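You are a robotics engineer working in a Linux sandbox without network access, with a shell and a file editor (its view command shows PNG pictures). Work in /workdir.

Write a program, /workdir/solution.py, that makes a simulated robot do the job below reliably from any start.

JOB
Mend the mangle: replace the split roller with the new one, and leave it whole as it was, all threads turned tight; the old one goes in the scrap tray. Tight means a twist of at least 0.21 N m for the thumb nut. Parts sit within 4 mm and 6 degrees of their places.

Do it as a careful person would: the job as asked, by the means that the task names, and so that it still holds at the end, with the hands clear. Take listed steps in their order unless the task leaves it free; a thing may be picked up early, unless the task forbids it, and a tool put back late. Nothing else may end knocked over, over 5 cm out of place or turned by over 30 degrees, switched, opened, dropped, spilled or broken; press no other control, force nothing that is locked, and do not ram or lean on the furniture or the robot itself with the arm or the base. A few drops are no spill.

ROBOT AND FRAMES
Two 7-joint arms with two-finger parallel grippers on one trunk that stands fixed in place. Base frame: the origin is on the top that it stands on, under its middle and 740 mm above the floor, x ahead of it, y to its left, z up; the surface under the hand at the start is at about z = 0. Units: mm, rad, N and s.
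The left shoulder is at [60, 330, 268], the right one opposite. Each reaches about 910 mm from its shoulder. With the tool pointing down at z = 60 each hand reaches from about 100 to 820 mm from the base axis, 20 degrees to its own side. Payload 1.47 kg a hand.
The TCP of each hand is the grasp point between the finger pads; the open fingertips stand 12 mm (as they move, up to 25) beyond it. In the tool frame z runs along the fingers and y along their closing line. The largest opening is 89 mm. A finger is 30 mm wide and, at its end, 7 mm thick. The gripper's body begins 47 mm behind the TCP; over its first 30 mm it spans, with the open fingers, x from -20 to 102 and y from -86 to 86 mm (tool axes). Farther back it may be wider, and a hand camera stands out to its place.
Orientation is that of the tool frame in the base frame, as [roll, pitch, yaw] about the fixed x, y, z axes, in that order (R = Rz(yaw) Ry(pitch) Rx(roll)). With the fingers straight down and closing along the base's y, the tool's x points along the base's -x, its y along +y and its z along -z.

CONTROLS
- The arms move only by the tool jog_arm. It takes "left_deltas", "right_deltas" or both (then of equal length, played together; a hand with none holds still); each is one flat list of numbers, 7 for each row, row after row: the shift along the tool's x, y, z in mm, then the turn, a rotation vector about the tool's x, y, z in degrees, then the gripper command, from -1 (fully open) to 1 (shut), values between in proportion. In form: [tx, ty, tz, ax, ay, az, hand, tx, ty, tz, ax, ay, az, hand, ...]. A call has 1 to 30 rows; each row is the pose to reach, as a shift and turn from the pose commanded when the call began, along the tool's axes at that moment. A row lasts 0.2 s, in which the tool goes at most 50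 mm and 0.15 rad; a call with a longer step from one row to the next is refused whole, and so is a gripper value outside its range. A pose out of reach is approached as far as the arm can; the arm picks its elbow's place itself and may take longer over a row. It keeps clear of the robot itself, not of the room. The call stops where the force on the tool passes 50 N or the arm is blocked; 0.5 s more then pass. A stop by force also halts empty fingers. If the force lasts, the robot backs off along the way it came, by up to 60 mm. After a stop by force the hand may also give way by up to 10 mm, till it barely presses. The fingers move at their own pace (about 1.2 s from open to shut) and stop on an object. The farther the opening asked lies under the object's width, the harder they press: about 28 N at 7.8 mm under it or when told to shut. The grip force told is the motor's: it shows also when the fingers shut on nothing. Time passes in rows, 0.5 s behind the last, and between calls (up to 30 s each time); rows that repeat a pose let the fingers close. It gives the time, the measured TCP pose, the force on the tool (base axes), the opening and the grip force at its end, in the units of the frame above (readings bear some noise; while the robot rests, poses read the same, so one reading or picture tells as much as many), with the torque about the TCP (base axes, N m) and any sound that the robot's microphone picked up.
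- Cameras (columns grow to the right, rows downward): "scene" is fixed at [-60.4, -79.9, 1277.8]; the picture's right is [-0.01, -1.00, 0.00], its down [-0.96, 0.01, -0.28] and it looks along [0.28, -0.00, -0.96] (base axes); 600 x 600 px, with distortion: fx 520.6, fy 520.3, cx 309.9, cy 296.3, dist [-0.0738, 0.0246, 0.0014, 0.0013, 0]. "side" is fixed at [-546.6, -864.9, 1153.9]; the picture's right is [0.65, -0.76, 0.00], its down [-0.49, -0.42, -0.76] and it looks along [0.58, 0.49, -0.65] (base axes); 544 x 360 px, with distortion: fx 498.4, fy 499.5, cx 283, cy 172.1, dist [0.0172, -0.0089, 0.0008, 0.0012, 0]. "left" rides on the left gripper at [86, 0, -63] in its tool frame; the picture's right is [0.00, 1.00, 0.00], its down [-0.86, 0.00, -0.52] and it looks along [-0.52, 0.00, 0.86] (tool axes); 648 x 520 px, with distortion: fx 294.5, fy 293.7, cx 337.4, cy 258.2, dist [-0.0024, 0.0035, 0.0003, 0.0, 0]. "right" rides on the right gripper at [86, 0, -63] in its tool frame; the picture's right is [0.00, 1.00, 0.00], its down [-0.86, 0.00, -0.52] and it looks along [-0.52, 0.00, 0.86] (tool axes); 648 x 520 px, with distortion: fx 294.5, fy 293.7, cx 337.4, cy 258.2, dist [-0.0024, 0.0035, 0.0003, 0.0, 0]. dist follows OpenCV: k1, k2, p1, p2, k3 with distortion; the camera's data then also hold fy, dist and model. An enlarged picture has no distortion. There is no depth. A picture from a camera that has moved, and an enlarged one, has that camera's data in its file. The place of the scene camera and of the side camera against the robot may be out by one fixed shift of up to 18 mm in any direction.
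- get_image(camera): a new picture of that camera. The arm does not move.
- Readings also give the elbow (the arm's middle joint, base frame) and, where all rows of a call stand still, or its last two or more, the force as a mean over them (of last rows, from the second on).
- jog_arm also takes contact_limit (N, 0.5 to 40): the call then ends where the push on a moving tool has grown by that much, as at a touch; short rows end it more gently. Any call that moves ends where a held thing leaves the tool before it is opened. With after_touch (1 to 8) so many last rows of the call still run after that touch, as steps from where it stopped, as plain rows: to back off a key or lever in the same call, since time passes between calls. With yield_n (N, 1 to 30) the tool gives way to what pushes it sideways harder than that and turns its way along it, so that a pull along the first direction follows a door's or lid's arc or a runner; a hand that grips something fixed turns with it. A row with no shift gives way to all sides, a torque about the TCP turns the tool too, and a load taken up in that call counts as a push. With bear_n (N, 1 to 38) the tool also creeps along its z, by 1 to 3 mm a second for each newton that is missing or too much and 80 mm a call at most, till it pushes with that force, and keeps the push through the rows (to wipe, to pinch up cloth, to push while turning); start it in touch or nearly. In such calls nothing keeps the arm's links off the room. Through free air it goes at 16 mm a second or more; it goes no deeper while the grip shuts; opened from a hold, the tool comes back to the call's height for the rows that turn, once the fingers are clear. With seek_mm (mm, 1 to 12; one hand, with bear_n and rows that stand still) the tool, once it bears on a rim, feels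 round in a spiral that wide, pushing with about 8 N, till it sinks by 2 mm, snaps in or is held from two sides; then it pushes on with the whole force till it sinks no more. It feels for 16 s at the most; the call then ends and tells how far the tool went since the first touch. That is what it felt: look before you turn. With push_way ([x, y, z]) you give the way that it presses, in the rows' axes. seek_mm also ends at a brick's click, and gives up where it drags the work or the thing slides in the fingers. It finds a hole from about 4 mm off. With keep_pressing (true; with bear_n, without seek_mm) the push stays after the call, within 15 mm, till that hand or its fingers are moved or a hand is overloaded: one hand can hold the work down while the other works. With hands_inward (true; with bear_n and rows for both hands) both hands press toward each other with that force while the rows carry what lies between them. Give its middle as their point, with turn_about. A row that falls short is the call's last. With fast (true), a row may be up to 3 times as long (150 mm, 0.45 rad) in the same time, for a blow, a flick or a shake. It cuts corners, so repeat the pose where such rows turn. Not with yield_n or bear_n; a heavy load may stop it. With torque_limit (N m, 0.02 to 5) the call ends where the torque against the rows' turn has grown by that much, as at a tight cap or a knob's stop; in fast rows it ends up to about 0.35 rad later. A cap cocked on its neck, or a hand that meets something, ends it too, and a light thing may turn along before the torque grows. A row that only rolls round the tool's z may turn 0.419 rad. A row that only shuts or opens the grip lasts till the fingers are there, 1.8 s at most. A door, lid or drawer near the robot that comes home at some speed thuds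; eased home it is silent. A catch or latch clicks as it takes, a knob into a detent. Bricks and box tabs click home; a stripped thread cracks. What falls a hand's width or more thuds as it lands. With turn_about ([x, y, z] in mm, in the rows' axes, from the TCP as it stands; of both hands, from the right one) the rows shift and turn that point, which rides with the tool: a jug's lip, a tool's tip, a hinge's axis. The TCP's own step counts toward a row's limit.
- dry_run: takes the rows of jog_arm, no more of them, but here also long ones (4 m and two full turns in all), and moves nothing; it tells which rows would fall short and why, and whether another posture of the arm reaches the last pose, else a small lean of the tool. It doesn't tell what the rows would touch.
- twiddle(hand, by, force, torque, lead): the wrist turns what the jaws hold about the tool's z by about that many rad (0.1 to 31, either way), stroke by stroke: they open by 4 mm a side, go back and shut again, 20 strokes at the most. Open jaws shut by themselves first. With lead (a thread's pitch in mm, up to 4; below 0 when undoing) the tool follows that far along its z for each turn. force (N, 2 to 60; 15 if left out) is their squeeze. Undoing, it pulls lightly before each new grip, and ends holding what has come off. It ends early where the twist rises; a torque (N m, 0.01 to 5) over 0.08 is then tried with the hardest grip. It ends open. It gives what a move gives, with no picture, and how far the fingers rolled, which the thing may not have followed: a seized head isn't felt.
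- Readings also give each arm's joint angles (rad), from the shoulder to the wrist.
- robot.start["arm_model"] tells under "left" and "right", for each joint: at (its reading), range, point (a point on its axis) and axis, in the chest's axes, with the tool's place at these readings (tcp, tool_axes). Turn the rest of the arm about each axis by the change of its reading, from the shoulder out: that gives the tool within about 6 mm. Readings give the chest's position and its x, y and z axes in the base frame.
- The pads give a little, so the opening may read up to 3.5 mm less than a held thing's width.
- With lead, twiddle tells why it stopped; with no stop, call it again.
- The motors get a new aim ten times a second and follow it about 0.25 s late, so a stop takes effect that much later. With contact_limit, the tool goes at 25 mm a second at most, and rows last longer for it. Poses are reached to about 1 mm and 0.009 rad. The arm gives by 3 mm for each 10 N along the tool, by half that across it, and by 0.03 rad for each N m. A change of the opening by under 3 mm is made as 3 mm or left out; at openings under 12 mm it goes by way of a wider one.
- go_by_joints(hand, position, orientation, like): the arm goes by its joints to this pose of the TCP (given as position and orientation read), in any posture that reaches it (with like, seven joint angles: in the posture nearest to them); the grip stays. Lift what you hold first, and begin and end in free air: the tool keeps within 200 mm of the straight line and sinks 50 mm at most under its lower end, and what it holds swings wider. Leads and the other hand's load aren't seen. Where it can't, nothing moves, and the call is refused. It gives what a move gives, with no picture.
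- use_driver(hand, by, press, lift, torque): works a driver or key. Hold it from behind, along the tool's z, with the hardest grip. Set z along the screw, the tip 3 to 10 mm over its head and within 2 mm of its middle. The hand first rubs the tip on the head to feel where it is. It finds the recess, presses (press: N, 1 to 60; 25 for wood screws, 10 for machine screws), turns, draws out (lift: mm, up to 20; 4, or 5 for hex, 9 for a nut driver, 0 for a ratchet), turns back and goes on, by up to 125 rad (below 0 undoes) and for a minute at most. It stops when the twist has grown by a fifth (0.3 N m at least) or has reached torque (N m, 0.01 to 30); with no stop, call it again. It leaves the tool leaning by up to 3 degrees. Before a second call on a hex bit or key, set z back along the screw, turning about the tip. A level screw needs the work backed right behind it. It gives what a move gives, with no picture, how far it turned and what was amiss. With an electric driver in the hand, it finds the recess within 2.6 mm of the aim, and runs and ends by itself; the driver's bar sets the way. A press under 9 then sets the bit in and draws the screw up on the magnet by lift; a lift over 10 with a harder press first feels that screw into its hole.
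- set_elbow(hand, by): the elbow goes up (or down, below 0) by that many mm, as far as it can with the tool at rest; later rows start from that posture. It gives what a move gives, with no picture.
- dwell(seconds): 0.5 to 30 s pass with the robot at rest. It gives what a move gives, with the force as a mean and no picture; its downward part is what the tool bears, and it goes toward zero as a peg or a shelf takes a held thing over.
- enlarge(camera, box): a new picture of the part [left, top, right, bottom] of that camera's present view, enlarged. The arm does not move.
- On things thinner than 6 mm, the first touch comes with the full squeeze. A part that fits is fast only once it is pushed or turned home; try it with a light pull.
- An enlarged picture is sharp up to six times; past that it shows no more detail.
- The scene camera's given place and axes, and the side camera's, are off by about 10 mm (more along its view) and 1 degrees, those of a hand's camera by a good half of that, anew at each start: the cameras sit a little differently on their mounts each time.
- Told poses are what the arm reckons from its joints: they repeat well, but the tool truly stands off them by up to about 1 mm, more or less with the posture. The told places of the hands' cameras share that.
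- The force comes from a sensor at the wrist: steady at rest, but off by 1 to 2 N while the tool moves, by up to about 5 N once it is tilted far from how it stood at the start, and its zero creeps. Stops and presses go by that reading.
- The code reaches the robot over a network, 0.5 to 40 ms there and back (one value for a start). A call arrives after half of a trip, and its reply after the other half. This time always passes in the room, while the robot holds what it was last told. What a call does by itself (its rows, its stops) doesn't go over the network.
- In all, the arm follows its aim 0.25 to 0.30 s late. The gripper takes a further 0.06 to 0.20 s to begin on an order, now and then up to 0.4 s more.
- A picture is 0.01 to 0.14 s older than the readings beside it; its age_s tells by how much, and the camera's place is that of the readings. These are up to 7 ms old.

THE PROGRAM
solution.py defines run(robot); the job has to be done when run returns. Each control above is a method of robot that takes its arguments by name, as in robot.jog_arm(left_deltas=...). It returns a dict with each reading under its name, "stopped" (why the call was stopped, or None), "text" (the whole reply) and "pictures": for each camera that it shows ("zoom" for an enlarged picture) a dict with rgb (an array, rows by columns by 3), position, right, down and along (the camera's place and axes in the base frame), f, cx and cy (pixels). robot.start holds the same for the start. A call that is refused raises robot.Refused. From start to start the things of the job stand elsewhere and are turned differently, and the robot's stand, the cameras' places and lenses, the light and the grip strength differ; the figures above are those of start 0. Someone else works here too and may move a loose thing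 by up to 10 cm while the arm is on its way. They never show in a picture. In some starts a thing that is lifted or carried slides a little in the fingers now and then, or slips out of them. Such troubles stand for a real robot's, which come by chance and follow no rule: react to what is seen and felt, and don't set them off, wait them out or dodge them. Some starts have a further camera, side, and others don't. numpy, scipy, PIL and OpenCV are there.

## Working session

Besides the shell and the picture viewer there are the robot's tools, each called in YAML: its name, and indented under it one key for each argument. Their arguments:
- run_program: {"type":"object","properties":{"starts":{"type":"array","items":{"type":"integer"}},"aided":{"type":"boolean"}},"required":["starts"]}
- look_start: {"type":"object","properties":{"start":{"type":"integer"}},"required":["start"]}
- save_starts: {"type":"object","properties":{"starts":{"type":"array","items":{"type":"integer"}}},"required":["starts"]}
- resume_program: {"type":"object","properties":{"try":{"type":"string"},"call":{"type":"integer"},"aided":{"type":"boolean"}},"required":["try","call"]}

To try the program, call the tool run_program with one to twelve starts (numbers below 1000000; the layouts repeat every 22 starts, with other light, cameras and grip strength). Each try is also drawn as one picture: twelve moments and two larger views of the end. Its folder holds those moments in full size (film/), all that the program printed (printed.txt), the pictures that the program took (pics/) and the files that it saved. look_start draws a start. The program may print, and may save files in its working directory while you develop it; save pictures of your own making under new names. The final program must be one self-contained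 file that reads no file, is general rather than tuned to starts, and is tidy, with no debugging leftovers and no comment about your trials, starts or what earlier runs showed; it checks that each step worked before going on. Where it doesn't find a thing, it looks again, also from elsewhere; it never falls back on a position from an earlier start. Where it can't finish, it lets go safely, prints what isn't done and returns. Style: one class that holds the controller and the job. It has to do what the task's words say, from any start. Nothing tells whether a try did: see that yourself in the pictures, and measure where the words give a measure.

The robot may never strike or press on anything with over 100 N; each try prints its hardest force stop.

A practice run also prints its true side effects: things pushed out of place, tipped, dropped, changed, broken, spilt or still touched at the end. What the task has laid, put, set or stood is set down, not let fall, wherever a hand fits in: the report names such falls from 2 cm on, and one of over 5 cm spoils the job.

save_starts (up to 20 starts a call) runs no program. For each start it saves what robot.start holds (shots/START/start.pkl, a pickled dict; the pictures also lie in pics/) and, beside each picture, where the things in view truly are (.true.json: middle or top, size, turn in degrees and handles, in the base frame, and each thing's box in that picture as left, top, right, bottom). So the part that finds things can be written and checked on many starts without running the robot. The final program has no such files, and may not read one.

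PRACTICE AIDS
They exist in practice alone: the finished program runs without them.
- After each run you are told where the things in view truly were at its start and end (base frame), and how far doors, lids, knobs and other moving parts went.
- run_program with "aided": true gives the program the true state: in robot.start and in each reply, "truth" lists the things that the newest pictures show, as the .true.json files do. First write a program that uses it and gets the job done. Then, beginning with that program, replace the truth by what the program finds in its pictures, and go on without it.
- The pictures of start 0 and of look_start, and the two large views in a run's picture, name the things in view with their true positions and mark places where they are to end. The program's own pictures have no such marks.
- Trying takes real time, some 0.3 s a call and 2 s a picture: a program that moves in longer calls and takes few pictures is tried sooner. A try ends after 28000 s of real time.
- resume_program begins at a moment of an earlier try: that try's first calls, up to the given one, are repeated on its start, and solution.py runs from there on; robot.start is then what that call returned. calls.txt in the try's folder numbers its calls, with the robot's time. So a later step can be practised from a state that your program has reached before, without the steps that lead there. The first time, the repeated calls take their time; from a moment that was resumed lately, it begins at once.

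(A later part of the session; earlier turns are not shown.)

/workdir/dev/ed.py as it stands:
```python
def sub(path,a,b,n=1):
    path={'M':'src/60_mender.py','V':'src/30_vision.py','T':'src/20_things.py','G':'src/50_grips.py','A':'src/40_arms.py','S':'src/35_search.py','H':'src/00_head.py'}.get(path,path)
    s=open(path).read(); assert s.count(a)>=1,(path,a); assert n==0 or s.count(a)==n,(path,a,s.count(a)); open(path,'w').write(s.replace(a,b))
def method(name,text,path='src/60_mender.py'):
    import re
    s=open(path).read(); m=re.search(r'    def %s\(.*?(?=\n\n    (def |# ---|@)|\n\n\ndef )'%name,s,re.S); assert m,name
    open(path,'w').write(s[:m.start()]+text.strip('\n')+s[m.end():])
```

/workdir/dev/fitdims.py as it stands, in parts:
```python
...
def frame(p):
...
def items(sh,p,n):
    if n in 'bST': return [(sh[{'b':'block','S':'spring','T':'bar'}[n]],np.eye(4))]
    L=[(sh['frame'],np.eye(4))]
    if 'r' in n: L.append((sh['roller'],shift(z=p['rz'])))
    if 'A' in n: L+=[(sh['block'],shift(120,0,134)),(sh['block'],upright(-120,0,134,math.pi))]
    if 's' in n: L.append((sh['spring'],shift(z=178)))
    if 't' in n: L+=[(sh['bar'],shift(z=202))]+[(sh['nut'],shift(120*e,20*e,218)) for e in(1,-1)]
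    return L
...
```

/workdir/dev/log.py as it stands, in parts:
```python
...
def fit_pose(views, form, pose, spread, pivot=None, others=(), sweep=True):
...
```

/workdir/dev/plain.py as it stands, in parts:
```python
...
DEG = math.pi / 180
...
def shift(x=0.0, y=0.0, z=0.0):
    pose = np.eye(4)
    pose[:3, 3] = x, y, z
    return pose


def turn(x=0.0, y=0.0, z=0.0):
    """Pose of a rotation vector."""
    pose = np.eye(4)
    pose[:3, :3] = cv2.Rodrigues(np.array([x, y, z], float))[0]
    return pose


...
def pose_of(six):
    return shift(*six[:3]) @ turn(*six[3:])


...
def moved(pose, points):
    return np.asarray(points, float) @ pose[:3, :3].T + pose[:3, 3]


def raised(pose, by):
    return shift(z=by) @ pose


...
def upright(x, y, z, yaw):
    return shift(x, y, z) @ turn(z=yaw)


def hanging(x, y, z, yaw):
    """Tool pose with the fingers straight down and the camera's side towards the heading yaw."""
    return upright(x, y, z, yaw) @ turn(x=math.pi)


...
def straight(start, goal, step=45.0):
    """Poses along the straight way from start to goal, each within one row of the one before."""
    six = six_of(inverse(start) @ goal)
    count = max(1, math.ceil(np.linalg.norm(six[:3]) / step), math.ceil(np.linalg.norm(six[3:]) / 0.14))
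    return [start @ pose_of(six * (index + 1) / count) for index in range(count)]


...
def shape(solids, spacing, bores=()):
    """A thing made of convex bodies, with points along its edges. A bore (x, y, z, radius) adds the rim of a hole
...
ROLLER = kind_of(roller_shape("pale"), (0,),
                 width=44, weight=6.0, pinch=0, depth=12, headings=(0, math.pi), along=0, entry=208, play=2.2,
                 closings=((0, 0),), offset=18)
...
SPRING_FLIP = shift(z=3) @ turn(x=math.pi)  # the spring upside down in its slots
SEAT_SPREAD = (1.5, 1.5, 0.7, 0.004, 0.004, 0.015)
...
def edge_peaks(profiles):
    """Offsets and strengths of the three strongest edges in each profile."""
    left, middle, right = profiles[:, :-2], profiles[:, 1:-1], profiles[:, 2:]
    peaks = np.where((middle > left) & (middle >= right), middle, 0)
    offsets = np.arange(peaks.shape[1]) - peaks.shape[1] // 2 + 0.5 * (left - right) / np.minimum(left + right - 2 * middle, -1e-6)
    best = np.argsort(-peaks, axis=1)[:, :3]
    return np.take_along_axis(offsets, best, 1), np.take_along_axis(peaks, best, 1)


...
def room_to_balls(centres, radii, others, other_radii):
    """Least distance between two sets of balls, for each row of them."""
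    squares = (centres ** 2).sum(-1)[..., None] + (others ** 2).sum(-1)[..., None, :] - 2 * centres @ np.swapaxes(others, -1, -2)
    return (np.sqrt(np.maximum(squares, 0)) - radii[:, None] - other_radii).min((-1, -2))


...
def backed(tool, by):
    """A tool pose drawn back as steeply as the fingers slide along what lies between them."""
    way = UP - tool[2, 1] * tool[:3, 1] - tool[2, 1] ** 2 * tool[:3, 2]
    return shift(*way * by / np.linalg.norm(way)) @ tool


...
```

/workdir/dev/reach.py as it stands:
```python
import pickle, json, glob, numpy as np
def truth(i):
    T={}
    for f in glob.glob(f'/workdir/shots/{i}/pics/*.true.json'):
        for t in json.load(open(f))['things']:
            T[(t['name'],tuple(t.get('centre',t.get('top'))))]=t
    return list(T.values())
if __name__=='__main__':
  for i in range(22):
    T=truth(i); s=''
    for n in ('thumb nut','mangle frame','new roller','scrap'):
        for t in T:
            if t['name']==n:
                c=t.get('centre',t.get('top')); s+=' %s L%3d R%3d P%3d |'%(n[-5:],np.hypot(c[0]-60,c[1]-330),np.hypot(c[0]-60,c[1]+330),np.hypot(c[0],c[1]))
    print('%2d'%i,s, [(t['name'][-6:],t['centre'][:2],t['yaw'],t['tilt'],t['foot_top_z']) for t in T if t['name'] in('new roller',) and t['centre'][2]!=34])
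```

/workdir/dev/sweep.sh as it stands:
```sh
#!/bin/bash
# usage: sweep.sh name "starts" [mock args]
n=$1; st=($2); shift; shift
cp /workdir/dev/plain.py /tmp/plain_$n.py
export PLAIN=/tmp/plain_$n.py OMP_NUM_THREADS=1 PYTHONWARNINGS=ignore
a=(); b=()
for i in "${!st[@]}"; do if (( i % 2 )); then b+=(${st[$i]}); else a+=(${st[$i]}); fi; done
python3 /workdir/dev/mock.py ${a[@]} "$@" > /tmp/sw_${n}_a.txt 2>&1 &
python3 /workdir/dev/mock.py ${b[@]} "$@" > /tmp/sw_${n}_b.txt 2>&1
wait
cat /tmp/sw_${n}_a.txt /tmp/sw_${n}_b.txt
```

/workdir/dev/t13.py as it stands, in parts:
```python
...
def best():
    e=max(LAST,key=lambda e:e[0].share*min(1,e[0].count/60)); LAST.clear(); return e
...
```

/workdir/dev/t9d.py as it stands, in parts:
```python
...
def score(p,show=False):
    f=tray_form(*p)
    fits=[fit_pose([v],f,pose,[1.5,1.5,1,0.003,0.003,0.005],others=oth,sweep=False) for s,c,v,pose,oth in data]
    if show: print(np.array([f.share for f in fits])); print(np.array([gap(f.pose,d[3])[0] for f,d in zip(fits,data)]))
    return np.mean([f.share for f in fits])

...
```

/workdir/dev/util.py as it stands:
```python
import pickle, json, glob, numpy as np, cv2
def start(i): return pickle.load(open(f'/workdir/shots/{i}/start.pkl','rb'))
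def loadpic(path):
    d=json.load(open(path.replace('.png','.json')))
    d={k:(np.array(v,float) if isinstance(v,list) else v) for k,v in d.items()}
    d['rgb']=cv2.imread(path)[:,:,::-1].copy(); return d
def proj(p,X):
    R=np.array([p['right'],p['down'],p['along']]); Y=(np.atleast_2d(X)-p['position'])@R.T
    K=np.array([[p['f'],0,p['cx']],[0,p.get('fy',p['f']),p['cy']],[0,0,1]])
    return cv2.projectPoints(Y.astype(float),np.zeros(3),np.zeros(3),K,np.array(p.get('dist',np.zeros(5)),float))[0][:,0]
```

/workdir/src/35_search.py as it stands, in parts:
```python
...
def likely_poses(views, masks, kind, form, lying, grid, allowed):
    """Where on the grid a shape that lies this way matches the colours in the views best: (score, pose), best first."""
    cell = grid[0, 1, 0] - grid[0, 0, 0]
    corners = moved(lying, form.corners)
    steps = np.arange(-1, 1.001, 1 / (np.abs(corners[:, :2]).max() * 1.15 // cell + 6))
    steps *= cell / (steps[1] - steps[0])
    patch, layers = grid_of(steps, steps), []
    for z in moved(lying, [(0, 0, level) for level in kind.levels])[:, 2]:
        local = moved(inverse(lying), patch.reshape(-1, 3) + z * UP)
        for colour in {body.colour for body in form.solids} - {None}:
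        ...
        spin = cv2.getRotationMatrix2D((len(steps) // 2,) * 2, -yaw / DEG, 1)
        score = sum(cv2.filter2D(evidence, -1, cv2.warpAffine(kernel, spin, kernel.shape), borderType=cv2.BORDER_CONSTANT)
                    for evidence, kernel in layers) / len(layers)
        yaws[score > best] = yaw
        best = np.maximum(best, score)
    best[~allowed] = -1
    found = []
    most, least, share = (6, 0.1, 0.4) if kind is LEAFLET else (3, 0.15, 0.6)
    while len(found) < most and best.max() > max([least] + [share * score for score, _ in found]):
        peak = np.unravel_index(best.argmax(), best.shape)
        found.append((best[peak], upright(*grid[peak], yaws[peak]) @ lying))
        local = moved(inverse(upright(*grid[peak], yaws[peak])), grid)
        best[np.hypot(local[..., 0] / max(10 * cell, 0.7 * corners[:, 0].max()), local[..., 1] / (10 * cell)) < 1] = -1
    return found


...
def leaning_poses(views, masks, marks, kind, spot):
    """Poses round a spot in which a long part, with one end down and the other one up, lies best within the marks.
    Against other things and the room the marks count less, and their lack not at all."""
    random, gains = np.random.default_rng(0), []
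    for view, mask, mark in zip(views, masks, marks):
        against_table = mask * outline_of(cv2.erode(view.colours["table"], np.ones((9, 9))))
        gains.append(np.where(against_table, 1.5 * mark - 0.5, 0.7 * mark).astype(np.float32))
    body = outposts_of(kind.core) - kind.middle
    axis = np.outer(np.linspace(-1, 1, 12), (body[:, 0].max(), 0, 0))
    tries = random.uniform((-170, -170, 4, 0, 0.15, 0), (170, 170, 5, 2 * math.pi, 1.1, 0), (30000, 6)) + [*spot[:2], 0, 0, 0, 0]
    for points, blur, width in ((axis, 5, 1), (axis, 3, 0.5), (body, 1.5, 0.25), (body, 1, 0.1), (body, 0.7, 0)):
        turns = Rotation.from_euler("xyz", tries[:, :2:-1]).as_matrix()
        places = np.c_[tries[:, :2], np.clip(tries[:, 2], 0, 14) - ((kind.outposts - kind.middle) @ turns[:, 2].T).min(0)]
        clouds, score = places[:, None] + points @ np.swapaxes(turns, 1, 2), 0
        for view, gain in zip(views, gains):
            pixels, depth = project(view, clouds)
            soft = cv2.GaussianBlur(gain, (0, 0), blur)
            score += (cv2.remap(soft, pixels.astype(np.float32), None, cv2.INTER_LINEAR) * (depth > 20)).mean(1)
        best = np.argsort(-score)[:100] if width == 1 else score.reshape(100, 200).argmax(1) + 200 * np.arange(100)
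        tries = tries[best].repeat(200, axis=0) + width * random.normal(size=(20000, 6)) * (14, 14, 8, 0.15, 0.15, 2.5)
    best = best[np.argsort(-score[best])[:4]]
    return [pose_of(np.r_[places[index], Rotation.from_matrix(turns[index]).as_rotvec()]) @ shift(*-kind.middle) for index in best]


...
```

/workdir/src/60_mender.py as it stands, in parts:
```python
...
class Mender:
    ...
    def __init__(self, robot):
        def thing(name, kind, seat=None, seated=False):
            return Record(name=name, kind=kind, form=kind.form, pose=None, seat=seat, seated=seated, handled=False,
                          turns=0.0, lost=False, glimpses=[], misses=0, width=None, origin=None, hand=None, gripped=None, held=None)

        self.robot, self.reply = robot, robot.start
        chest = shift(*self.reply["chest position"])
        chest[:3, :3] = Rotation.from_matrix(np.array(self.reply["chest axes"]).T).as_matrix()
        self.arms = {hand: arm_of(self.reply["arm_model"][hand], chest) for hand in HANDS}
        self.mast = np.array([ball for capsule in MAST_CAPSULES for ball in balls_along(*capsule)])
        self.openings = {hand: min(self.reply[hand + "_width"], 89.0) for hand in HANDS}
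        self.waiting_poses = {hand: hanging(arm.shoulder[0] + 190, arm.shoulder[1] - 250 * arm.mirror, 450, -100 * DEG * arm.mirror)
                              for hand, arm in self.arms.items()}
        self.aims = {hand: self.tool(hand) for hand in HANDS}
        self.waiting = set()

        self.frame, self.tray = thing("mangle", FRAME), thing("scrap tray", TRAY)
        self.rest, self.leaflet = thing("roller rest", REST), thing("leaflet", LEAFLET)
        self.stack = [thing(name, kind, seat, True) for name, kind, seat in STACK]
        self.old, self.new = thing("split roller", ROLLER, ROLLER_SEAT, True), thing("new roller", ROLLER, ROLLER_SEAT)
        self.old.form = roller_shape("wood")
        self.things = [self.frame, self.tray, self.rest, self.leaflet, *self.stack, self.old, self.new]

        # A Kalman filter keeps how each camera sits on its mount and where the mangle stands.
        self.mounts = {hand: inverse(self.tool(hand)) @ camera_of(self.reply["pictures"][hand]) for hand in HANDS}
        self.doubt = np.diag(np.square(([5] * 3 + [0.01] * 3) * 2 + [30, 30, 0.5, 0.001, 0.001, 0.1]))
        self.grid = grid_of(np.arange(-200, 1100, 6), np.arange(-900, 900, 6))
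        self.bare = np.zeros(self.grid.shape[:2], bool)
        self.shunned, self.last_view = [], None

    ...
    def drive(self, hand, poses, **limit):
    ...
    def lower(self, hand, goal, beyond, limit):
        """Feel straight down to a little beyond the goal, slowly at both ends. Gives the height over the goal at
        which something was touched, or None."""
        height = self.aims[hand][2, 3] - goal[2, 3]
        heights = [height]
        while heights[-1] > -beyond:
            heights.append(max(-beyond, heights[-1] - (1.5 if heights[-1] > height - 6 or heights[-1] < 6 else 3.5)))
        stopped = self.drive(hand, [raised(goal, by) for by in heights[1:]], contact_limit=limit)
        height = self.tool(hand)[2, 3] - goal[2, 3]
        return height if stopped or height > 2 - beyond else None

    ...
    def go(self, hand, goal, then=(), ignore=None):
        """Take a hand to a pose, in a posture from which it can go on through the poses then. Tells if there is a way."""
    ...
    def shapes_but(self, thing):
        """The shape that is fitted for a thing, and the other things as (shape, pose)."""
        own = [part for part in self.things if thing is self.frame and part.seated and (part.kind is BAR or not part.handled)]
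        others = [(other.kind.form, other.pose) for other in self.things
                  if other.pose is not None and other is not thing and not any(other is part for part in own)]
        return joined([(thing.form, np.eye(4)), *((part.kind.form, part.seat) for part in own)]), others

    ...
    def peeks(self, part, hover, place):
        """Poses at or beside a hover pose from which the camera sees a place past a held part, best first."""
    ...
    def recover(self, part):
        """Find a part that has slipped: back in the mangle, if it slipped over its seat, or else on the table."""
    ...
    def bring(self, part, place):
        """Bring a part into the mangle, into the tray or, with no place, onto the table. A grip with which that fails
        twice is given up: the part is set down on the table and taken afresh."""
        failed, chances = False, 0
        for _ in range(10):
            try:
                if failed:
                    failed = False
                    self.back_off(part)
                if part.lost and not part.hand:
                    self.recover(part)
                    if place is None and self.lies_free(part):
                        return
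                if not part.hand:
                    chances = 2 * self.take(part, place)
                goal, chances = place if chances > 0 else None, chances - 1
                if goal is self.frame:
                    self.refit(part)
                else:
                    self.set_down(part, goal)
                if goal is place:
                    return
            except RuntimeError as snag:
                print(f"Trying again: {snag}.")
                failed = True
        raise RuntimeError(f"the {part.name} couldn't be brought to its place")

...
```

```bash
cd /workdir; python3 - <<'E'
import sys; sys.path.insert(0,'dev')
from ed import *
sub('M',"""        failed, chances = False, 0
        for _ in range(10):
            try:
""","""        failed, chances, searches = False, 0, 0
        for _ in range(14):
            if searches > 2:
                break
            try:
""")
sub('M',"""                    self.recover(part)
                    if place""","""                    searches += 1
                    self.recover(part)
                    searches = 0
                    if place""")
E
cat src/40_arms.py src/50_grips.py; awk 'length>130' src/*.py | wc -l; awk 'length>120' src/*.py | wc -l
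```

```text
# ----------------------------------------------------------------------------------------------- arms

# Capsules round the right arm with its joints at zero, from the shoulder; the left arm is its mirror image.
LINK_CAPSULES = ((0, (0, 0, -215), (0, 0, 0), 54), (1, (0, 0, 0), (0, 80, 0), 54), (1, (0, 85, 0), (0, 85, 125), 48),
                 (1, (0, 40, 125), (0, 0, 125), 48), (1, (0, 0, 175), (0, 0, 225), 48), (2, (52, 10, 293), (52, -80, 293), 52),
                 (3, (26, -90, 330), (-25, -90, 400), 46), (3, (-25, -45, 400), (-25, 0, 400), 48),
                 (3, (-25, 0, 450), (-25, 0, 500), 47), (4, (-25, -55, 555), (-25, -65, 635), 42),
                 (5, (-25, 15, 635), (-101, 0, 625), 45), (5, (-101, 0, 670), (-101, 0, 720), 44))
SWIVELS = (0.0, 0.7, -0.7, 1.3, -1.3)
MAST_CAPSULES = (((0, 0, 30), (0, 0, 60), 52), ((-70, 0, 110), (60, 0, 110), 34), ((-10, 0, 135), (-165, 0, 650), 29),
                 ((-140, 0, 720), (-100, 0, 830), 90))


def balls_along(start, end, radius):
    count = math.ceil(math.dist(start, end) / (1.1 * radius)) + 1
    return [(*centre, radius) for centre in np.linspace(start, end, count)]


def hand_balls(opening):
    """Rows of x, y, z, radius that cover the gripper and its camera, in the tool's frame."""
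    half, tip = opening / 2, fingertip(opening)
    balls = [(0, 0, -128, 40), (0, 0, -67, 20), (86, 0, -64, 17), (74, 0, -92, 14), (58, 0, -120, 14)]
    for side in (1, -1):
        balls += [(0, side * 18, -100, 36), (0, side * 30, -67, 20), (0, side * (half + 22), tip - 70, 20)]
        balls += [(x, side * (half + 7), tip - 38, 8) for x in (-8, 8)]
        balls += [(x, side * (half + 3.5), tip - back, 3.5) for x in (-11.5, 0, 11.5) for back in (3.5, 18)]
    return np.array(balls)


def link_poses(arm, angles):
    """For rows of joint angles: how each of the seven links has moved from where it is with all joints at zero."""
    angles = np.asarray(angles, float)[..., None, None]
    links = np.eye(4) + np.sin(angles) * arm.twists + (1 - np.cos(angles)) * (arm.twists @ arm.twists)
    for joint in range(1, 7):
        links[..., joint, :, :] = links[..., joint - 1, :, :] @ links[..., joint, :, :]
    return links


def twists_of(points, axes):
    twists = np.zeros((7, 4, 4))
    for twist, point, axis in zip(twists, points, axes):
        twist[:3, :3] = cross_matrix(axis)
        twist[:3, 3] = np.cross(point, axis)
    return twists


def arm_of(model, chest):
    """The robot's own arm model, turned back to where all joints stand at zero."""
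    points, axes = moved(chest, model["point"]), np.array(model["axis"], float) @ chest[:3, :3].T
    axes /= np.linalg.norm(axes, axis=1)[:, None]
    tool = shift(*model["tcp"])
    tool[:3, :3] = Rotation.from_matrix(np.array(model["tool_axes"]).T).as_matrix()
    links = link_poses(Record(twists=twists_of(points, axes)), -np.array(model["at"]))
    points = np.array([moved(link, point) for link, point in zip(links, points)])
    axes = np.einsum("nij,nj->ni", links[:, :3, :3], axes)
    mirror = round(axes[0, 2])
    balls = np.array([(link, *ball) for link, *capsule in LINK_CAPSULES for ball in balls_along(*capsule)])
    balls[:, 1:4] = balls[:, 1:4] * (1, mirror, 1) + points[1]
    limits = np.array(model["range"], float).T + [[0.06], [-0.06]]
    limits[0, 3] = 0.62  # short of the stretched elbow
    return Record(points=points, axes=axes, twists=twists_of(points, axes), tool=links[6] @ chest @ tool, limits=limits,
                  shoulder=points[1], mirror=mirror, balls=balls)


def arm_balls(arm, angles, carried):
    """The balls of an arm at rows of joint angles, with the carried ones that are given in the tool's frame."""
    balls = np.r_[arm.balls, np.c_[np.full(len(carried), 6), moved(arm.tool, carried[:, :3]), carried[:, 3]]]
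    links, owners = link_poses(arm, angles), balls[:, 0].astype(int)
    centres = [balls[owners == link, 1:4] @ np.swapaxes(links[..., link, :3, :3], -1, -2) + links[..., link, None, :3, 3]
               for link in range(7)]
    return Record(centres=np.concatenate(centres, axis=-2), radii=balls[:, 4], links=owners)


def room_to_boxes(centres, radii, boxes, pose):
    """Distance from balls to the nearest of some boxes; it is exact only where it is small."""
    def distance(points, low, high):
        return np.linalg.norm(np.maximum(np.maximum(low - points, points - high), 0), axis=-1)

    local = moved(inverse(pose), centres)
    room = distance(local, boxes[:, 0].min(0), boxes[:, 1].max(0))
    near = room - radii < 40
    room[near] = distance(local[near][:, None], boxes[:, 0], boxes[:, 1]).min(1)
    return room - radii


def room_to_balls(centres, radii, others, other_radii):
    """Least distance between two sets of balls, for each row of them."""
    squares = (centres ** 2).sum(-1)[..., None] + (others ** 2).sum(-1)[..., None, :] - 2 * centres @ np.swapaxes(others, -1, -2)
    return (np.sqrt(np.maximum(squares, 0)) - radii[:, None] - other_radii).min((-1, -2))


def step_towards(arm, angles, goals):
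    """One step of least joint motion, as the robot takes it, and whether the goals were all but reached before it."""
    links = link_poses(arm, angles)
    tools = links[:, 6] @ arm.tool
    axes = np.einsum("njab,jb->nja", links[:, :, :3, :3], arm.axes)
    points = np.einsum("njab,jb->nja", links[:, :, :3, :3], arm.points) + links[:, :, :3, 3]
    slopes = np.concatenate([np.cross(axes, tools[:, None, :3, 3] - points) / 300, axes], axis=2)
    turns = Rotation.from_matrix(goals[:, :3, :3] @ np.swapaxes(tools[:, :3, :3], 1, 2)).as_rotvec()
    miss = np.c_[(goals[:, :3, 3] - tools[:, :3, 3]) / 300, turns]
    step = (slopes @ np.linalg.solve(np.swapaxes(slopes, 1, 2) @ slopes + 1e-4 * np.eye(6), miss[..., None]))[..., 0]
    step *= 0.4 / np.maximum(np.abs(step).max(1, keepdims=True), 0.4)
    return angles + step, np.abs(miss).max(1) < 0.01


def within_limits(arm, angles):
    return ((angles > arm.limits[0]) & (angles < arm.limits[1])).all(-1)


def follow(arm, starts, paths):
    """The joint angles along paths of tool poses, and which of the poses are reached."""
    longest = max(map(len, paths))
    paths = np.array([[*path, *[path[-1]] * (longest - len(path))] for path in paths])
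    angles, trace = np.broadcast_to(starts, (len(paths), 7)), []
    for goals in np.swapaxes(paths, 0, 1):
        for _ in range(3):
            angles, reached = step_towards(arm, angles, goals)
        trace.append((angles, reached & within_limits(arm, angles)))
    return [np.stack(column, axis=1) for column in zip(*trace)]


def postures(arm, goals, swivel):
    """Elbow-up joint angles for tool poses, with the elbow swung sideways by about the swivel, and which are reached."""
    goals = np.array(goals)
    angles = np.tile([0.0, 0.0, 0.0, 1.6, 0.0, 1.54, 0.0], (len(goals), 1))
    angles[:, 0] = arm.mirror * np.arctan2(goals[:, 1, 3] - arm.shoulder[1], goals[:, 0, 3] - arm.shoulder[0]) + swivel
    angles[:, 2] = -swivel
    rolls = np.swapaxes(link_poses(arm, angles)[:, 6] @ arm.tool, 1, 2) @ goals
    angles[:, 6] = np.arctan2(rolls[:, 1, 0], rolls[:, 0, 0]) * (arm.axes[6] @ arm.tool[:3, 2])
    for _ in range(12):
        angles, reached = step_towards(arm, angles, goals)
    angles[:, 6] = wrapped(angles[:, 6])
    return angles, reached & within_limits(arm, angles)


def awkwardness(arm, angles):
    """About how many seconds of detour it is worth to avoid a posture."""
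    spare = np.minimum(angles - arm.limits[0], arm.limits[1] - angles).min(-1)
    return 2.5 * np.maximum(np.abs(angles[..., 2]) - 0.5, 0) ** 2 + 8 * np.maximum(0.3 - spare, 0)


def routes(arm, start, goal):
    """Ways of the tool from start to goal: up, round the arm's base and down, with the hand turning either way."""
    offsets = np.array([start[:2, 3], goal[:2, 3]]) - arm.shoulder[:2]
    radii, bearings = np.hypot(*offsets.T), np.arctan2(offsets[:, 1], offsets[:, 0])
    change = Rotation.from_matrix(goal[:3, :3] @ start[:3, :3].T)
    yaw = wrapped(2 * math.atan2(*change.as_quat()[2:]))
    lean = (Rotation.from_rotvec(-yaw * UP) * change).as_rotvec()
    length = math.hypot(radii[1] - radii[0], radii.max() * (bearings[1] - bearings[0]))
    lowest = max(start[2, 3], goal[2, 3])
    found = []
    levels = {max(lowest, level) for level in (0, 170, 335, 400)}
    spans = ((0, 1), (0.3, 0.7), (0, 0.3), (0.7, 1), (0, 0.6), (0.4, 1))
    for height, (up, down), swing in itertools.product(levels, spans, (yaw, yaw - math.copysign(2 * math.pi, yaw))):
        knots = np.array([(0, start[2, 3]), (up, height), (down, height), (1, goal[2, 3])])
        stops = [knots[-1:]]
        for a, b in zip(knots[-2::-1], knots[:0:-1]):
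            share, rise = b - a
            rows = max(math.hypot(share * length, rise) / 44, share * (abs(swing) + np.linalg.norm(lean)) / 0.14)
            stops.insert(0, np.linspace(a, b, math.ceil(rows), endpoint=False))
        shares, heights = np.concatenate([knots[:1], np.concatenate(stops)[1:-1], knots[-1:]])[1:].T
        path = np.tile(np.eye(4), (len(shares), 1, 1))
        spins = Rotation.from_rotvec(np.outer(shares, swing * UP)) * Rotation.from_rotvec(np.outer(shares, lean))
        radius, bearing = np.interp(shares, (0, 1), radii), np.interp(shares, (0, 1), bearings)
        path[:, :3, :3] = spins.as_matrix() @ start[:3, :3]
        path[:, :3, 3] = np.c_[arm.shoulder[0] + radius * np.cos(bearing), arm.shoulder[1] + radius * np.sin(bearing), heights]
        found.append(list(path))
    return found


# ---------------------------------------------------------------------------------------------- grips

def grips_of(kind, tilted):
    """Tool poses in a part's own frame with what each costs: the plain ones, or also those that lean along the part."""
    pitches = np.array([0, 12, -12, 24, -24, 36, 48]) * DEG if tilted else (0,)
    offsets = (0, -18, -36, 18) if tilted and kind is ROLLER else (0,)
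    return [(hanging(0, 0, kind.pinch, yaw) @ shift(x=kind.along + offset) @ turn(y=pitch) @ shift(z=-kind.depth - 10 * abs(pitch)),
             6 * abs(pitch) + abs(offset) / 9) for yaw, pitch, offset in itertools.product(kind.headings, pitches, offsets)]


def room_under(kind, tool):
    balls = hand_balls(kind.width)
    return (moved(tool, balls[:, :3])[:, 2] - balls[:, 3]).min()


def is_workable(kind, tool, room):
    """Whether a hand points down enough to work on the table, with its closing line level and some room under it."""
    return tool[2, 2] < -0.55 and abs(tool[2, 1]) < 0.1 and room_under(kind, tool) > room


def best_rest(kind, grip, room=-3.5):
    """The most upright way in which a part can be set down with a grip. A spring that is held upside down is set
    on an edge, from which it tips onto its side."""
    rest = min(kind.rests, key=lambda rest: tilt(rest) + 10 * (not is_workable(kind, rest @ grip, room)))
    edge = resting(kind.form, turn(x=128 * DEG))
    return edge if kind is SPRING and tilt(rest) > 2.5 and room_under(kind, edge @ grip) > 0 else rest


def is_toppled(kind, pose):
    return len(kind.rests) > 1 and tilt(pose) > 0.5


def righting_grips(kind, pose):
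    """Tool poses in the frame of a toppled part. Those cost least with which it can be set down most upright.
    The spring can't be: from its side it is taken by the clip's top and bottom, and goes into the mangle from a level hand."""
    if kind is SPRING and tilt(pose) > 2.5:
        return [(upright(0, 0, 13.5 - fingertip(kind.width), yaw), 0) for yaw in kind.headings]
    if kind is SPRING:
        lying = shift(z=kind.pinch) @ turn(x=-math.pi / 2)
        return [(lying @ hanging(0, 0, 0, yaw) @ turn(y=pitch) @ shift(z=-19.5 - 14 * abs(pitch)), 6 * abs(pitch))
                for pitch, yaw in itertools.product(np.radians([0, 15, -15, 30]), kind.headings)]
    grips = []
    for yaw, pitch in itertools.product(np.arange(4) * 90 * DEG, np.arange(5, 360, 10) * DEG):
        centred = hanging(0, 0, kind.pinch - 3 * (kind is BLOCK), yaw) @ turn(y=pitch)
        for offset, depth in itertools.product((0, 5, 11), (20, 22.5)) if (pose @ centred)[2, 0] > -0.1 else ():
            grip = centred @ shift(x=offset, z=-depth)
            if is_workable(kind, pose @ grip, 1.5):
                grips.append((grip, 15 * tilt(best_rest(kind, grip, -1)) + offset / 10 + (depth - 20) / 2))
    return sorted(grips, key=lambda entry: entry[1])


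def same_poses(kind, pose, tilted):
    """The poses that a round part may as well be said to have, with what it costs to take it so."""
    if kind is NUT:
        return [(pose @ turn(z=angle), 0) for angle in np.arange(12) * 30 * DEG]
    if kind is ROLLER and tilted:
        return [(pose @ turn(x=angle), 6 * abs(angle)) for angle in np.arange(-4, 5) * 8 * DEG]
    return [(pose, 0)]


def proper_holds(kind, pose, tilted):
    """Ways to grip a part: the tool's pose for each, and as its grip that pose in the frame of the held part. With a
    direct one the part may go straight to its place."""
    if is_toppled(kind, pose):
        grips, poses = [] if tilted else righting_grips(kind, pose), [(pose, 0)]
    else:
        grips, poses = grips_of(kind, tilted), same_poses(kind, pose, tilted)
    direct = not is_toppled(kind, pose) or kind is SPRING and tilt(pose) < 2.5
    return [Record(tool=same @ grip, grip=grip, cost=cost + extra, width=kind.width, opening=kind.width + 12, direct=direct, rough=False)
            for grip, cost in grips for same, extra in poses]


def rough_holds(kind, pose, spare):
    """Holds that do to fetch a part out of a tight place: across any pair of its faces, off its middle, with the
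    fingertips alone, or askew so that the fingers turn the part as they close."""
    holds, centre = [], shift(*kind.middle)
    leans = [turn(*way * 0.3) for way in np.r_[np.eye(3), -np.eye(3)]] if kind is BLOCK else []
    leans += [turn(x=0.2), turn(x=-0.2)] * (kind is BAR or kind is SPRING)
    poses = same_poses(kind, pose, True) + [(pose @ centre @ lean @ inverse(centre), 5) for lean in leans]
    facings = [turn(*np.radians(closing)) @ turn(y=pitch) @ turn(z=yaw)
               for closing, pitch, yaw in itertools.product(kind.closings, np.arange(24) * 15 * DEG, (0, math.pi))]
    for (same, extra), facing in itertools.product(poses, facings):
        lean = math.pi - tilt(same @ facing)
        if lean > 0.8 or is_long(kind) and abs(facing[0, 2]) > 0.3:
            continue
        points = moved(inverse(same @ centre @ facing) @ pose, kind.form.points)
        for offset in np.arange(-2, 3) * kind.offset:
            across, deep = points[np.abs(points[:, 0] - offset) < 15, 1:].T
            for tip, cost in (((deep.min() + deep.max()) / 2 + 3, 4), (deep.max() - 3, 0)):
                tip = min(tip, deep.min() + 30)
                low, high = across[deep < tip].min(initial=99), across[deep < tip].max(initial=-99)
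                width = 2 * round((high - low) / 2)
                if 5 < width < 65:
                    grip = centre @ facing @ shift(offset, (low + high) / 2, tip - fingertip(width))
                    holds.append(Record(tool=same @ grip, grip=grip, cost=cost + extra + 8 * lean + 3 * abs(offset) / kind.offset,
                                        width=width, opening=width + spare, direct=kind is ROLLER, rough=True))
    return holds


def aligned(kind, pose, like):
    """A round part's pose, spun about its own axis to be most like another."""
    if kind is NUT:
        return pose @ turn(z=heading(inverse(pose) @ like))
    return pose


def is_near(kind, a, b, distance, angle):
    apart = gap(a, aligned(kind, b, a))
    return apart[0] < distance and apart[1] < angle


def same_seats(kind, seat):
    """The poses that are as good as a part's seat."""
    return [seat @ turn(z=angle) for angle in np.arange(0, 6.2, kind.repeat or 30 * DEG)]


def backed(tool, by):
    """A tool pose drawn back as steeply as the fingers slide along what lies between them."""
    way = UP - tool[2, 1] * tool[:3, 1] - tool[2, 1] ** 2 * tool[:3, 2]
    return shift(*way * by / np.linalg.norm(way)) @ tool


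def is_long(kind):
    return bool(kind.boxes[:, 1, 0].max() > 100)


def hover_height(kind):
    """The height of a part's origin at which it passes clear over the studs."""
    return 254 - kind.boxes[:, 0, 2].min()


def thread_height(turns):
    """How far a nut stands over its seat after so many turns of undoing."""
    return np.clip(turns, 0, THREAD_TURNS) * THREAD_PITCH


def viewpoint(target, yaw, height, slant):
    """The hanging tool pose at a height from which the hand's camera sees a point, slant times as far ahead as below."""
    return hanging(target[0], target[1], height, yaw) @ shift(x=slant * (height + 63 - target[2]) - 86)


def travel_time(start, goal):
    distance, angle = gap(start, goal)
    return max(distance / 220, angle / 0.7)


def path_time(path, laden):
    """The seconds that a path takes. With a load they count the more, the higher it is carried."""
    return sum(0.2 + 0.6 * laden * (pose[2, 3] / 280) ** 2 for pose in path)


def crowding(room, wanted):
    """Cost of a narrow place; endless where there is no room."""
    return np.where(room > 0, 4 * np.maximum(1 - room / wanted, 0) ** 2, np.inf)


14
74
```

```bash
cd /workdir; cat dev/build.py; awk 'length>130 {print FILENAME":"FNR": "length}' src/*.py; python3 dev/build.py; timeout 500 dev/sweep.sh a "0 1 5 6 7 10 12 15" 2>&1 | tail -20 | cut -c1-220
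```

```text
import glob,sys
s=''.join(open(f).read().rstrip('\n')+'\n\n\n' for f in sorted(glob.glob('/workdir/src/*.py'))).rstrip('\n')+'\n'
open('/workdir/dev/plain.py','w').write(s)
for f in sys.argv[1:]: s+='\n\n'+open(f'/workdir/dev/{f}.py').read()
open('/workdir/solution.py','w').write(s)
src/30_vision.py:92: 131
src/35_search.py:178: 131
src/50_grips.py:7: 132
src/50_grips.py:69: 137
src/60_mender.py:9: 132
src/60_mender.py:17: 132
src/60_mender.py:111: 131
src/60_mender.py:166: 133
src/60_mender.py:373: 137
src/60_mender.py:530: 138
src/60_mender.py:590: 132
src/60_mender.py:611: 133
src/60_mender.py:731: 131
src/60_mender.py:930: 138
== start 0: bad [] notes 0 sim 592 cpu 29 calls 350 pics 53 real 51 expo 164 high 0 J 0
== start 5: bad [] notes 0 sim 600 cpu 28 calls 348 pics 53 real 48 expo 215 high 16 J 0
== start 7: bad [] notes 0 sim 585 cpu 26 calls 340 pics 53 real 46 expo 197 high 0 J 0
   !! call 186 t 320 left link 6 hits new by 1.6
== start 12: bad [] notes 1 sim 592 cpu 28 calls 354 pics 53 real 51 expo 155 high 0 J 0
== start 1: bad [] notes 0 sim 587 cpu 31 calls 345 pics 53 real 53 expo 205 high 12 J 1
== start 6: bad [] notes 0 sim 595 cpu 28 calls 353 pics 53 real 49 expo 156 high 0 J 0
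== start 10: bad [] notes 0 sim 597 cpu 28 calls 347 pics 53 real 49 expo 155 high 0 J 0
== start 15: bad [] notes 0 sim 597 cpu 27 calls 345 pics 53 real 50 expo 202 high 0 J 0
```

```bash
cd /workdir; python3 - <<'E'
import sys; sys.path.insert(0,'dev')
from ed import *
sub('V',"""    offsets = np.arange(peaks.shape[1]) - peaks.shape[1] // 2 + 0.5 * (left - right) / np.minimum(left + right - 2 * middle, -1e-6)
""","""    offsets = 0.5 * (left - right) / np.minimum(left + right - 2 * middle, -1e-6)
    offsets += np.arange(peaks.shape[1]) - peaks.shape[1] // 2
""")
sub('src/35_search.py',"""    best = best[np.argsort(-score[best])[:4]]
    return [pose_of(np.r_[places[index], Rotation.from_matrix(turns[index]).as_rotvec()]) @ shift(*-kind.middle) for index in best]
""","""    best = best[np.argsort(-score[best])[:4]]
    return [pose_of(six) @ shift(*-kind.middle) for six in np.c_[places[best], Rotation.from_matrix(turns[best]).as_rotvec()]]
""")
sub('G',"""    return [(hanging(0, 0, kind.pinch, yaw) @ shift(x=kind.along + offset) @ turn(y=pitch) @ shift(z=-kind.depth - 10 * abs(pitch)),
             6 * abs(pitch) + abs(offset) / 9) for yaw, pitch, offset in itertools.product(kind.headings, pitches, offsets)]
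""","""    grips = []
    for yaw, pitch, offset in itertools.product(kind.headings, pitches, offsets):
        pinch = hanging(0, 0, kind.pinch, yaw) @ shift(x=kind.along + offset) @ turn(y=pitch)
        grips.append((pinch @ shift(z=-kind.depth - 10 * abs(pitch)), 6 * abs(pitch) + abs(offset) / 9))
    return grips
""")
sub('G',"""    return [Record(tool=same @ grip, grip=grip, cost=cost + extra, width=kind.width, opening=kind.width + 12, direct=direct, rough=False)
            for grip, cost in grips for same, extra in poses]
""","""    return [Record(tool=same @ grip, grip=grip, cost=cost + extra, width=kind.width, opening=kind.width + 12,
                   direct=direct, rough=False) for grip, cost in grips for same, extra in poses]
""")
sub('M',"""            return Record(name=name, kind=kind, form=kind.form, pose=None, seat=seat, seated=seated, handled=False,
                          turns=0.0, lost=False, glimpses=[], misses=0, width=None, origin=None, hand=None, gripped=None, held=None)
""","""            return Record(name=name, kind=kind, form=kind.form, pose=None, seat=seat, seated=seated, turns=0.0,
                          handled=False, lost=False, glimpses=[], misses=0,
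                          hand=None, width=None, origin=None, gripped=None, held=None)
""")
sub('M',"""        self.waiting_poses = {hand: hanging(arm.shoulder[0] + 190, arm.shoulder[1] - 250 * arm.mirror, 450, -100 * DEG * arm.mirror)
                              for hand, arm in self.arms.items()}
""","""        self.waiting_poses = {hand: shift(*arm.shoulder[:2]) @ hanging(190, -250 * arm.mirror, 450, -100 * DEG * arm.mirror)
                              for hand, arm in self.arms.items()}
""")
sub('M',"""        stopped = self.drive(hand, [raised(goal, by) for by in heights[1:]], contact_limit=limit)
""","""        stopped = self.drive(hand, [raised(goal, by) for by in heights[1:]], contact_limit=limit)
""")
E
for f in src/*.py; do awk 'length>130 {print FILENAME":"FNR": "$0}' $f; done
```

```text
src/60_mender.py:112:         return self.drive(hand, [pose for a, b in zip((self.aims[hand], *goals), goals) for pose in straight(a, b, step)], **limit)
src/60_mender.py:167:         to_itself = room_to_balls(balls.centres[..., outer, :], balls.radii[outer], balls.centres[..., inner, :], balls.radii[inner])
src/60_mender.py:374:             lying.append([pose for _, pose in likely_poses(views, masks, kind, form, raised(rest, 8 * (kind is ROLLER)), grid, allowed)])
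src/60_mender.py:531:                 corners = moved(thing.pose, list(itertools.product(*np.c_[thing.kind.boxes[:, 0].min(0), thing.kind.boxes[:, 1].max(0)])))
src/60_mender.py:591:         checks = [((hold.tool, hold.width - 6), (hold.tool, hold.opening), (backed(hold.tool, 80), hold.opening)) for hold in holds]
src/60_mender.py:612:             chains = np.array([[backed(hold.tool, 80), backed(hold.tool, 25), hold.tool, raised(hold.tool, lift)] for hold in holds])
src/60_mender.py:732:                 if any(self.go(hand, start, chain, part) for start in (self.peeks(part, chain[0], place) if place else chain[:1])):
src/60_mender.py:931:             flipped = fit_pose([view], part.form, self.frame.pose @ part.seat @ SPRING_FLIP, SEAT_SPREAD, others=self.shapes_but(part)[1])
```

```bash
cd /workdir; python3 - <<'E'
import sys; sys.path.insert(0,'dev')
from ed import *
sub('M',"""        return self.drive(hand, [pose for a, b in zip((self.aims[hand], *goals), goals) for pose in straight(a, b, step)], **limit)
""","""        legs = [straight(a, b, step) for a, b in zip((self.aims[hand], *goals), goals)]
        return self.drive(hand, sum(legs, []), **limit)
""")
sub('M',"""        to_itself = room_to_balls(balls.centres[..., outer, :], balls.radii[outer], balls.centres[..., inner, :], balls.radii[inner])
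""","""        to_itself = room_to_balls(balls.centres[..., outer, :], balls.radii[outer],
                                  balls.centres[..., inner, :], balls.radii[inner])
""")
sub('M',"""            lying.append([pose for _, pose in likely_poses(views, masks, kind, form, raised(rest, 8 * (kind is ROLLER)), grid, allowed)])
""","""            lying.append(likely_poses(views, masks, kind, form, raised(rest, 8 * (kind is ROLLER)), grid, allowed))
""")
sub('src/35_search.py',"""matches the colours in the views best: (score, pose), best first.""","""matches the colours in the views, best first.""")
sub('src/35_search.py',"""    while len(found) < most and best.max() > max([least] + [share * score for score, _ in found]):
        peak = np.unravel_index(best.argmax(), best.shape)
        found.append((best[peak], upright(*grid[peak], yaws[peak]) @ lying))
""","""    least = max(least, share * best.max())
    while len(found) < most and best.max() > least:
        peak = np.unravel_index(best.argmax(), best.shape)
        found.append(upright(*grid[peak], yaws[peak]) @ lying)
""")
sub('M',"""                corners = moved(thing.pose, list(itertools.product(*np.c_[thing.kind.boxes[:, 0].min(0), thing.kind.boxes[:, 1].max(0)])))
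""","""                bounds = np.c_[thing.kind.boxes[:, 0].min(0), thing.kind.boxes[:, 1].max(0)]
                corners = moved(thing.pose, list(itertools.product(*bounds)))
""")
sub('M',"""        checks = [((hold.tool, hold.width - 6), (hold.tool, hold.opening), (backed(hold.tool, 80), hold.opening)) for hold in holds]
""","""        checks = [((hold.tool, hold.width - 6), (hold.tool, hold.opening), (backed(hold.tool, 80), hold.opening))
                  for hold in holds]
""")
sub('M',"""            chains = np.array([[backed(hold.tool, 80), backed(hold.tool, 25), hold.tool, raised(hold.tool, lift)] for hold in holds])
""","""            chains = np.array([[*(backed(hold.tool, by) for by in (80, 25, 0)), raised(hold.tool, lift)] for hold in holds])
""")
sub('M',"""                if any(self.go(hand, start, chain, part) for start in (self.peeks(part, chain[0], place) if place else chain[:1])):
""","""                starts = self.peeks(part, chain[0], place) if place else chain[:1]
                if any(self.go(hand, start, chain, part) for start in starts):
""")
sub('M',"""            flipped = fit_pose([view], part.form, self.frame.pose @ part.seat @ SPRING_FLIP, SEAT_SPREAD, others=self.shapes_but(part)[1])
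""","""            others = self.shapes_but(part)[1]
            flipped = fit_pose([view], part.form, self.frame.pose @ part.seat @ SPRING_FLIP, SEAT_SPREAD, others=others)
""")
E
grep -n likely_poses src/* dev/mock.py dev/log.py; python3 dev/build.py; timeout 500 dev/sweep.sh a "2 3 16 18" -t 1 2>&1 | tail -20 | cut -c1-220; python3 dev/t12.py 020_start112 033_start138; python3 dev/build.py log
```

```text
src/35_search.py:69:def likely_poses(views, masks, kind, form, lying, grid, allowed):
src/60_mender.py:376:            lying.append(likely_poses(views, masks, kind, form, raised(rest, 8 * (kind is ROLLER)), grid, allowed))
112 leaflet [ 616. -300.] 0.89/0.64 tray [-0.3  2. ] 0.94/0.00 new [ 0.1  0.3 -0.3] 0.89/0.25 rest [ 348. -253.] 0.71/0.00 2s close [-0.8 -1.6] 0.66/0.57
138 leaflet [906. 314.] 0.99/0.39 tray [1.3 1.7] 0.82/0.00 new [18.  -6.7 -1.5] 0.65/0.58 rest [844.  49.] 0.67/0.57 3s close [-1.4 -0.7] 0.95/0.00
```

```bash
cd /workdir; cat /tmp/sw_a_a.txt /tmp/sw_a_b.txt | cut -c1-200 | tail; grep -n "trouble" dev/mock.py | head; ps aux | grep mock | head
```

```text
    490 Trying again: no hand gets to the top bar.
    505 Trying again: no hand gets to the top bar.
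    520 Trying again: no hand gets to the top bar.
    520 Stopped: the top bar couldn't be brought to its place. Not done: take off the top bar, take off the leaf spring, take off the first bearing block, take off the second bearing block, scrap the 
   !! call 522 t 843 (trouble) first thumb nut moved
   !! call 522 t 843 (trouble) second thumb nut moved
   !! call 522 t 844 (trouble) top bar moved
   !! call 522 t 845 (trouble) first thumb nut moved
   !! call 523 t 850 (trouble) second thumb nut moved
== start 3: bad ['first thumb nut', 'second thumb nut', 'top bar', 'old', 'new'] notes 29 sim 851 cpu 312 calls 523 pics 134 real 349 expo 7 high 0 J 0
26:    def __init__(s,i,seed=0,trouble=0.0,verbose=False):
27:        s.rng=np.random.default_rng(seed*100+i); s.st=start(i); s.t=0; s.verbose=verbose; s.trouble=trouble
240:            if t and not t.inside and not t.threaded and d>20 and (forced or s.rng.random()<s.trouble):
241:                if forced or s.rng.random()<0.5: s.note(f'(trouble) {t.name} slips out'); t.hand=None; s.w[h]=0; s.land(t)
242:                else: s.note(f'(trouble) {t.name} slides'); t.held=P.shift(*s.rng.uniform(-4,4,3)*(1,0,0.5))@P.turn(y=s.rng.uniform(-.06,.06))@t.held
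243:            if not t and d>20 and s.meas[h][2,3]>300 and s.rng.random()<s.trouble/5:
245:                if loose: x=loose[s.rng.integers(len(loose))]; x.pose=P.shift(*s.rng.uniform(-40,40,2))@x.pose@P.turn(z=s.rng.uniform(-.4,.4)); s.note(f'(trouble) {x.name} moved')
254:                                x.pose=new; s.shove-=1; s.note(f'(trouble) {x.name} shoved, tilt {P.tilt(new)/DEG:.0f} x up {new[2,0]:.1f}'); break
279:def one(i,seed=0,trouble=0.0,verbose=0,keep=None):
280:    m=Mock(i,seed,trouble,verbose); m.keep=keep; t=time.time()
agent    11605  0.0  0.0   4320  2636 ?        S    11:32   0:00 grep mock
```

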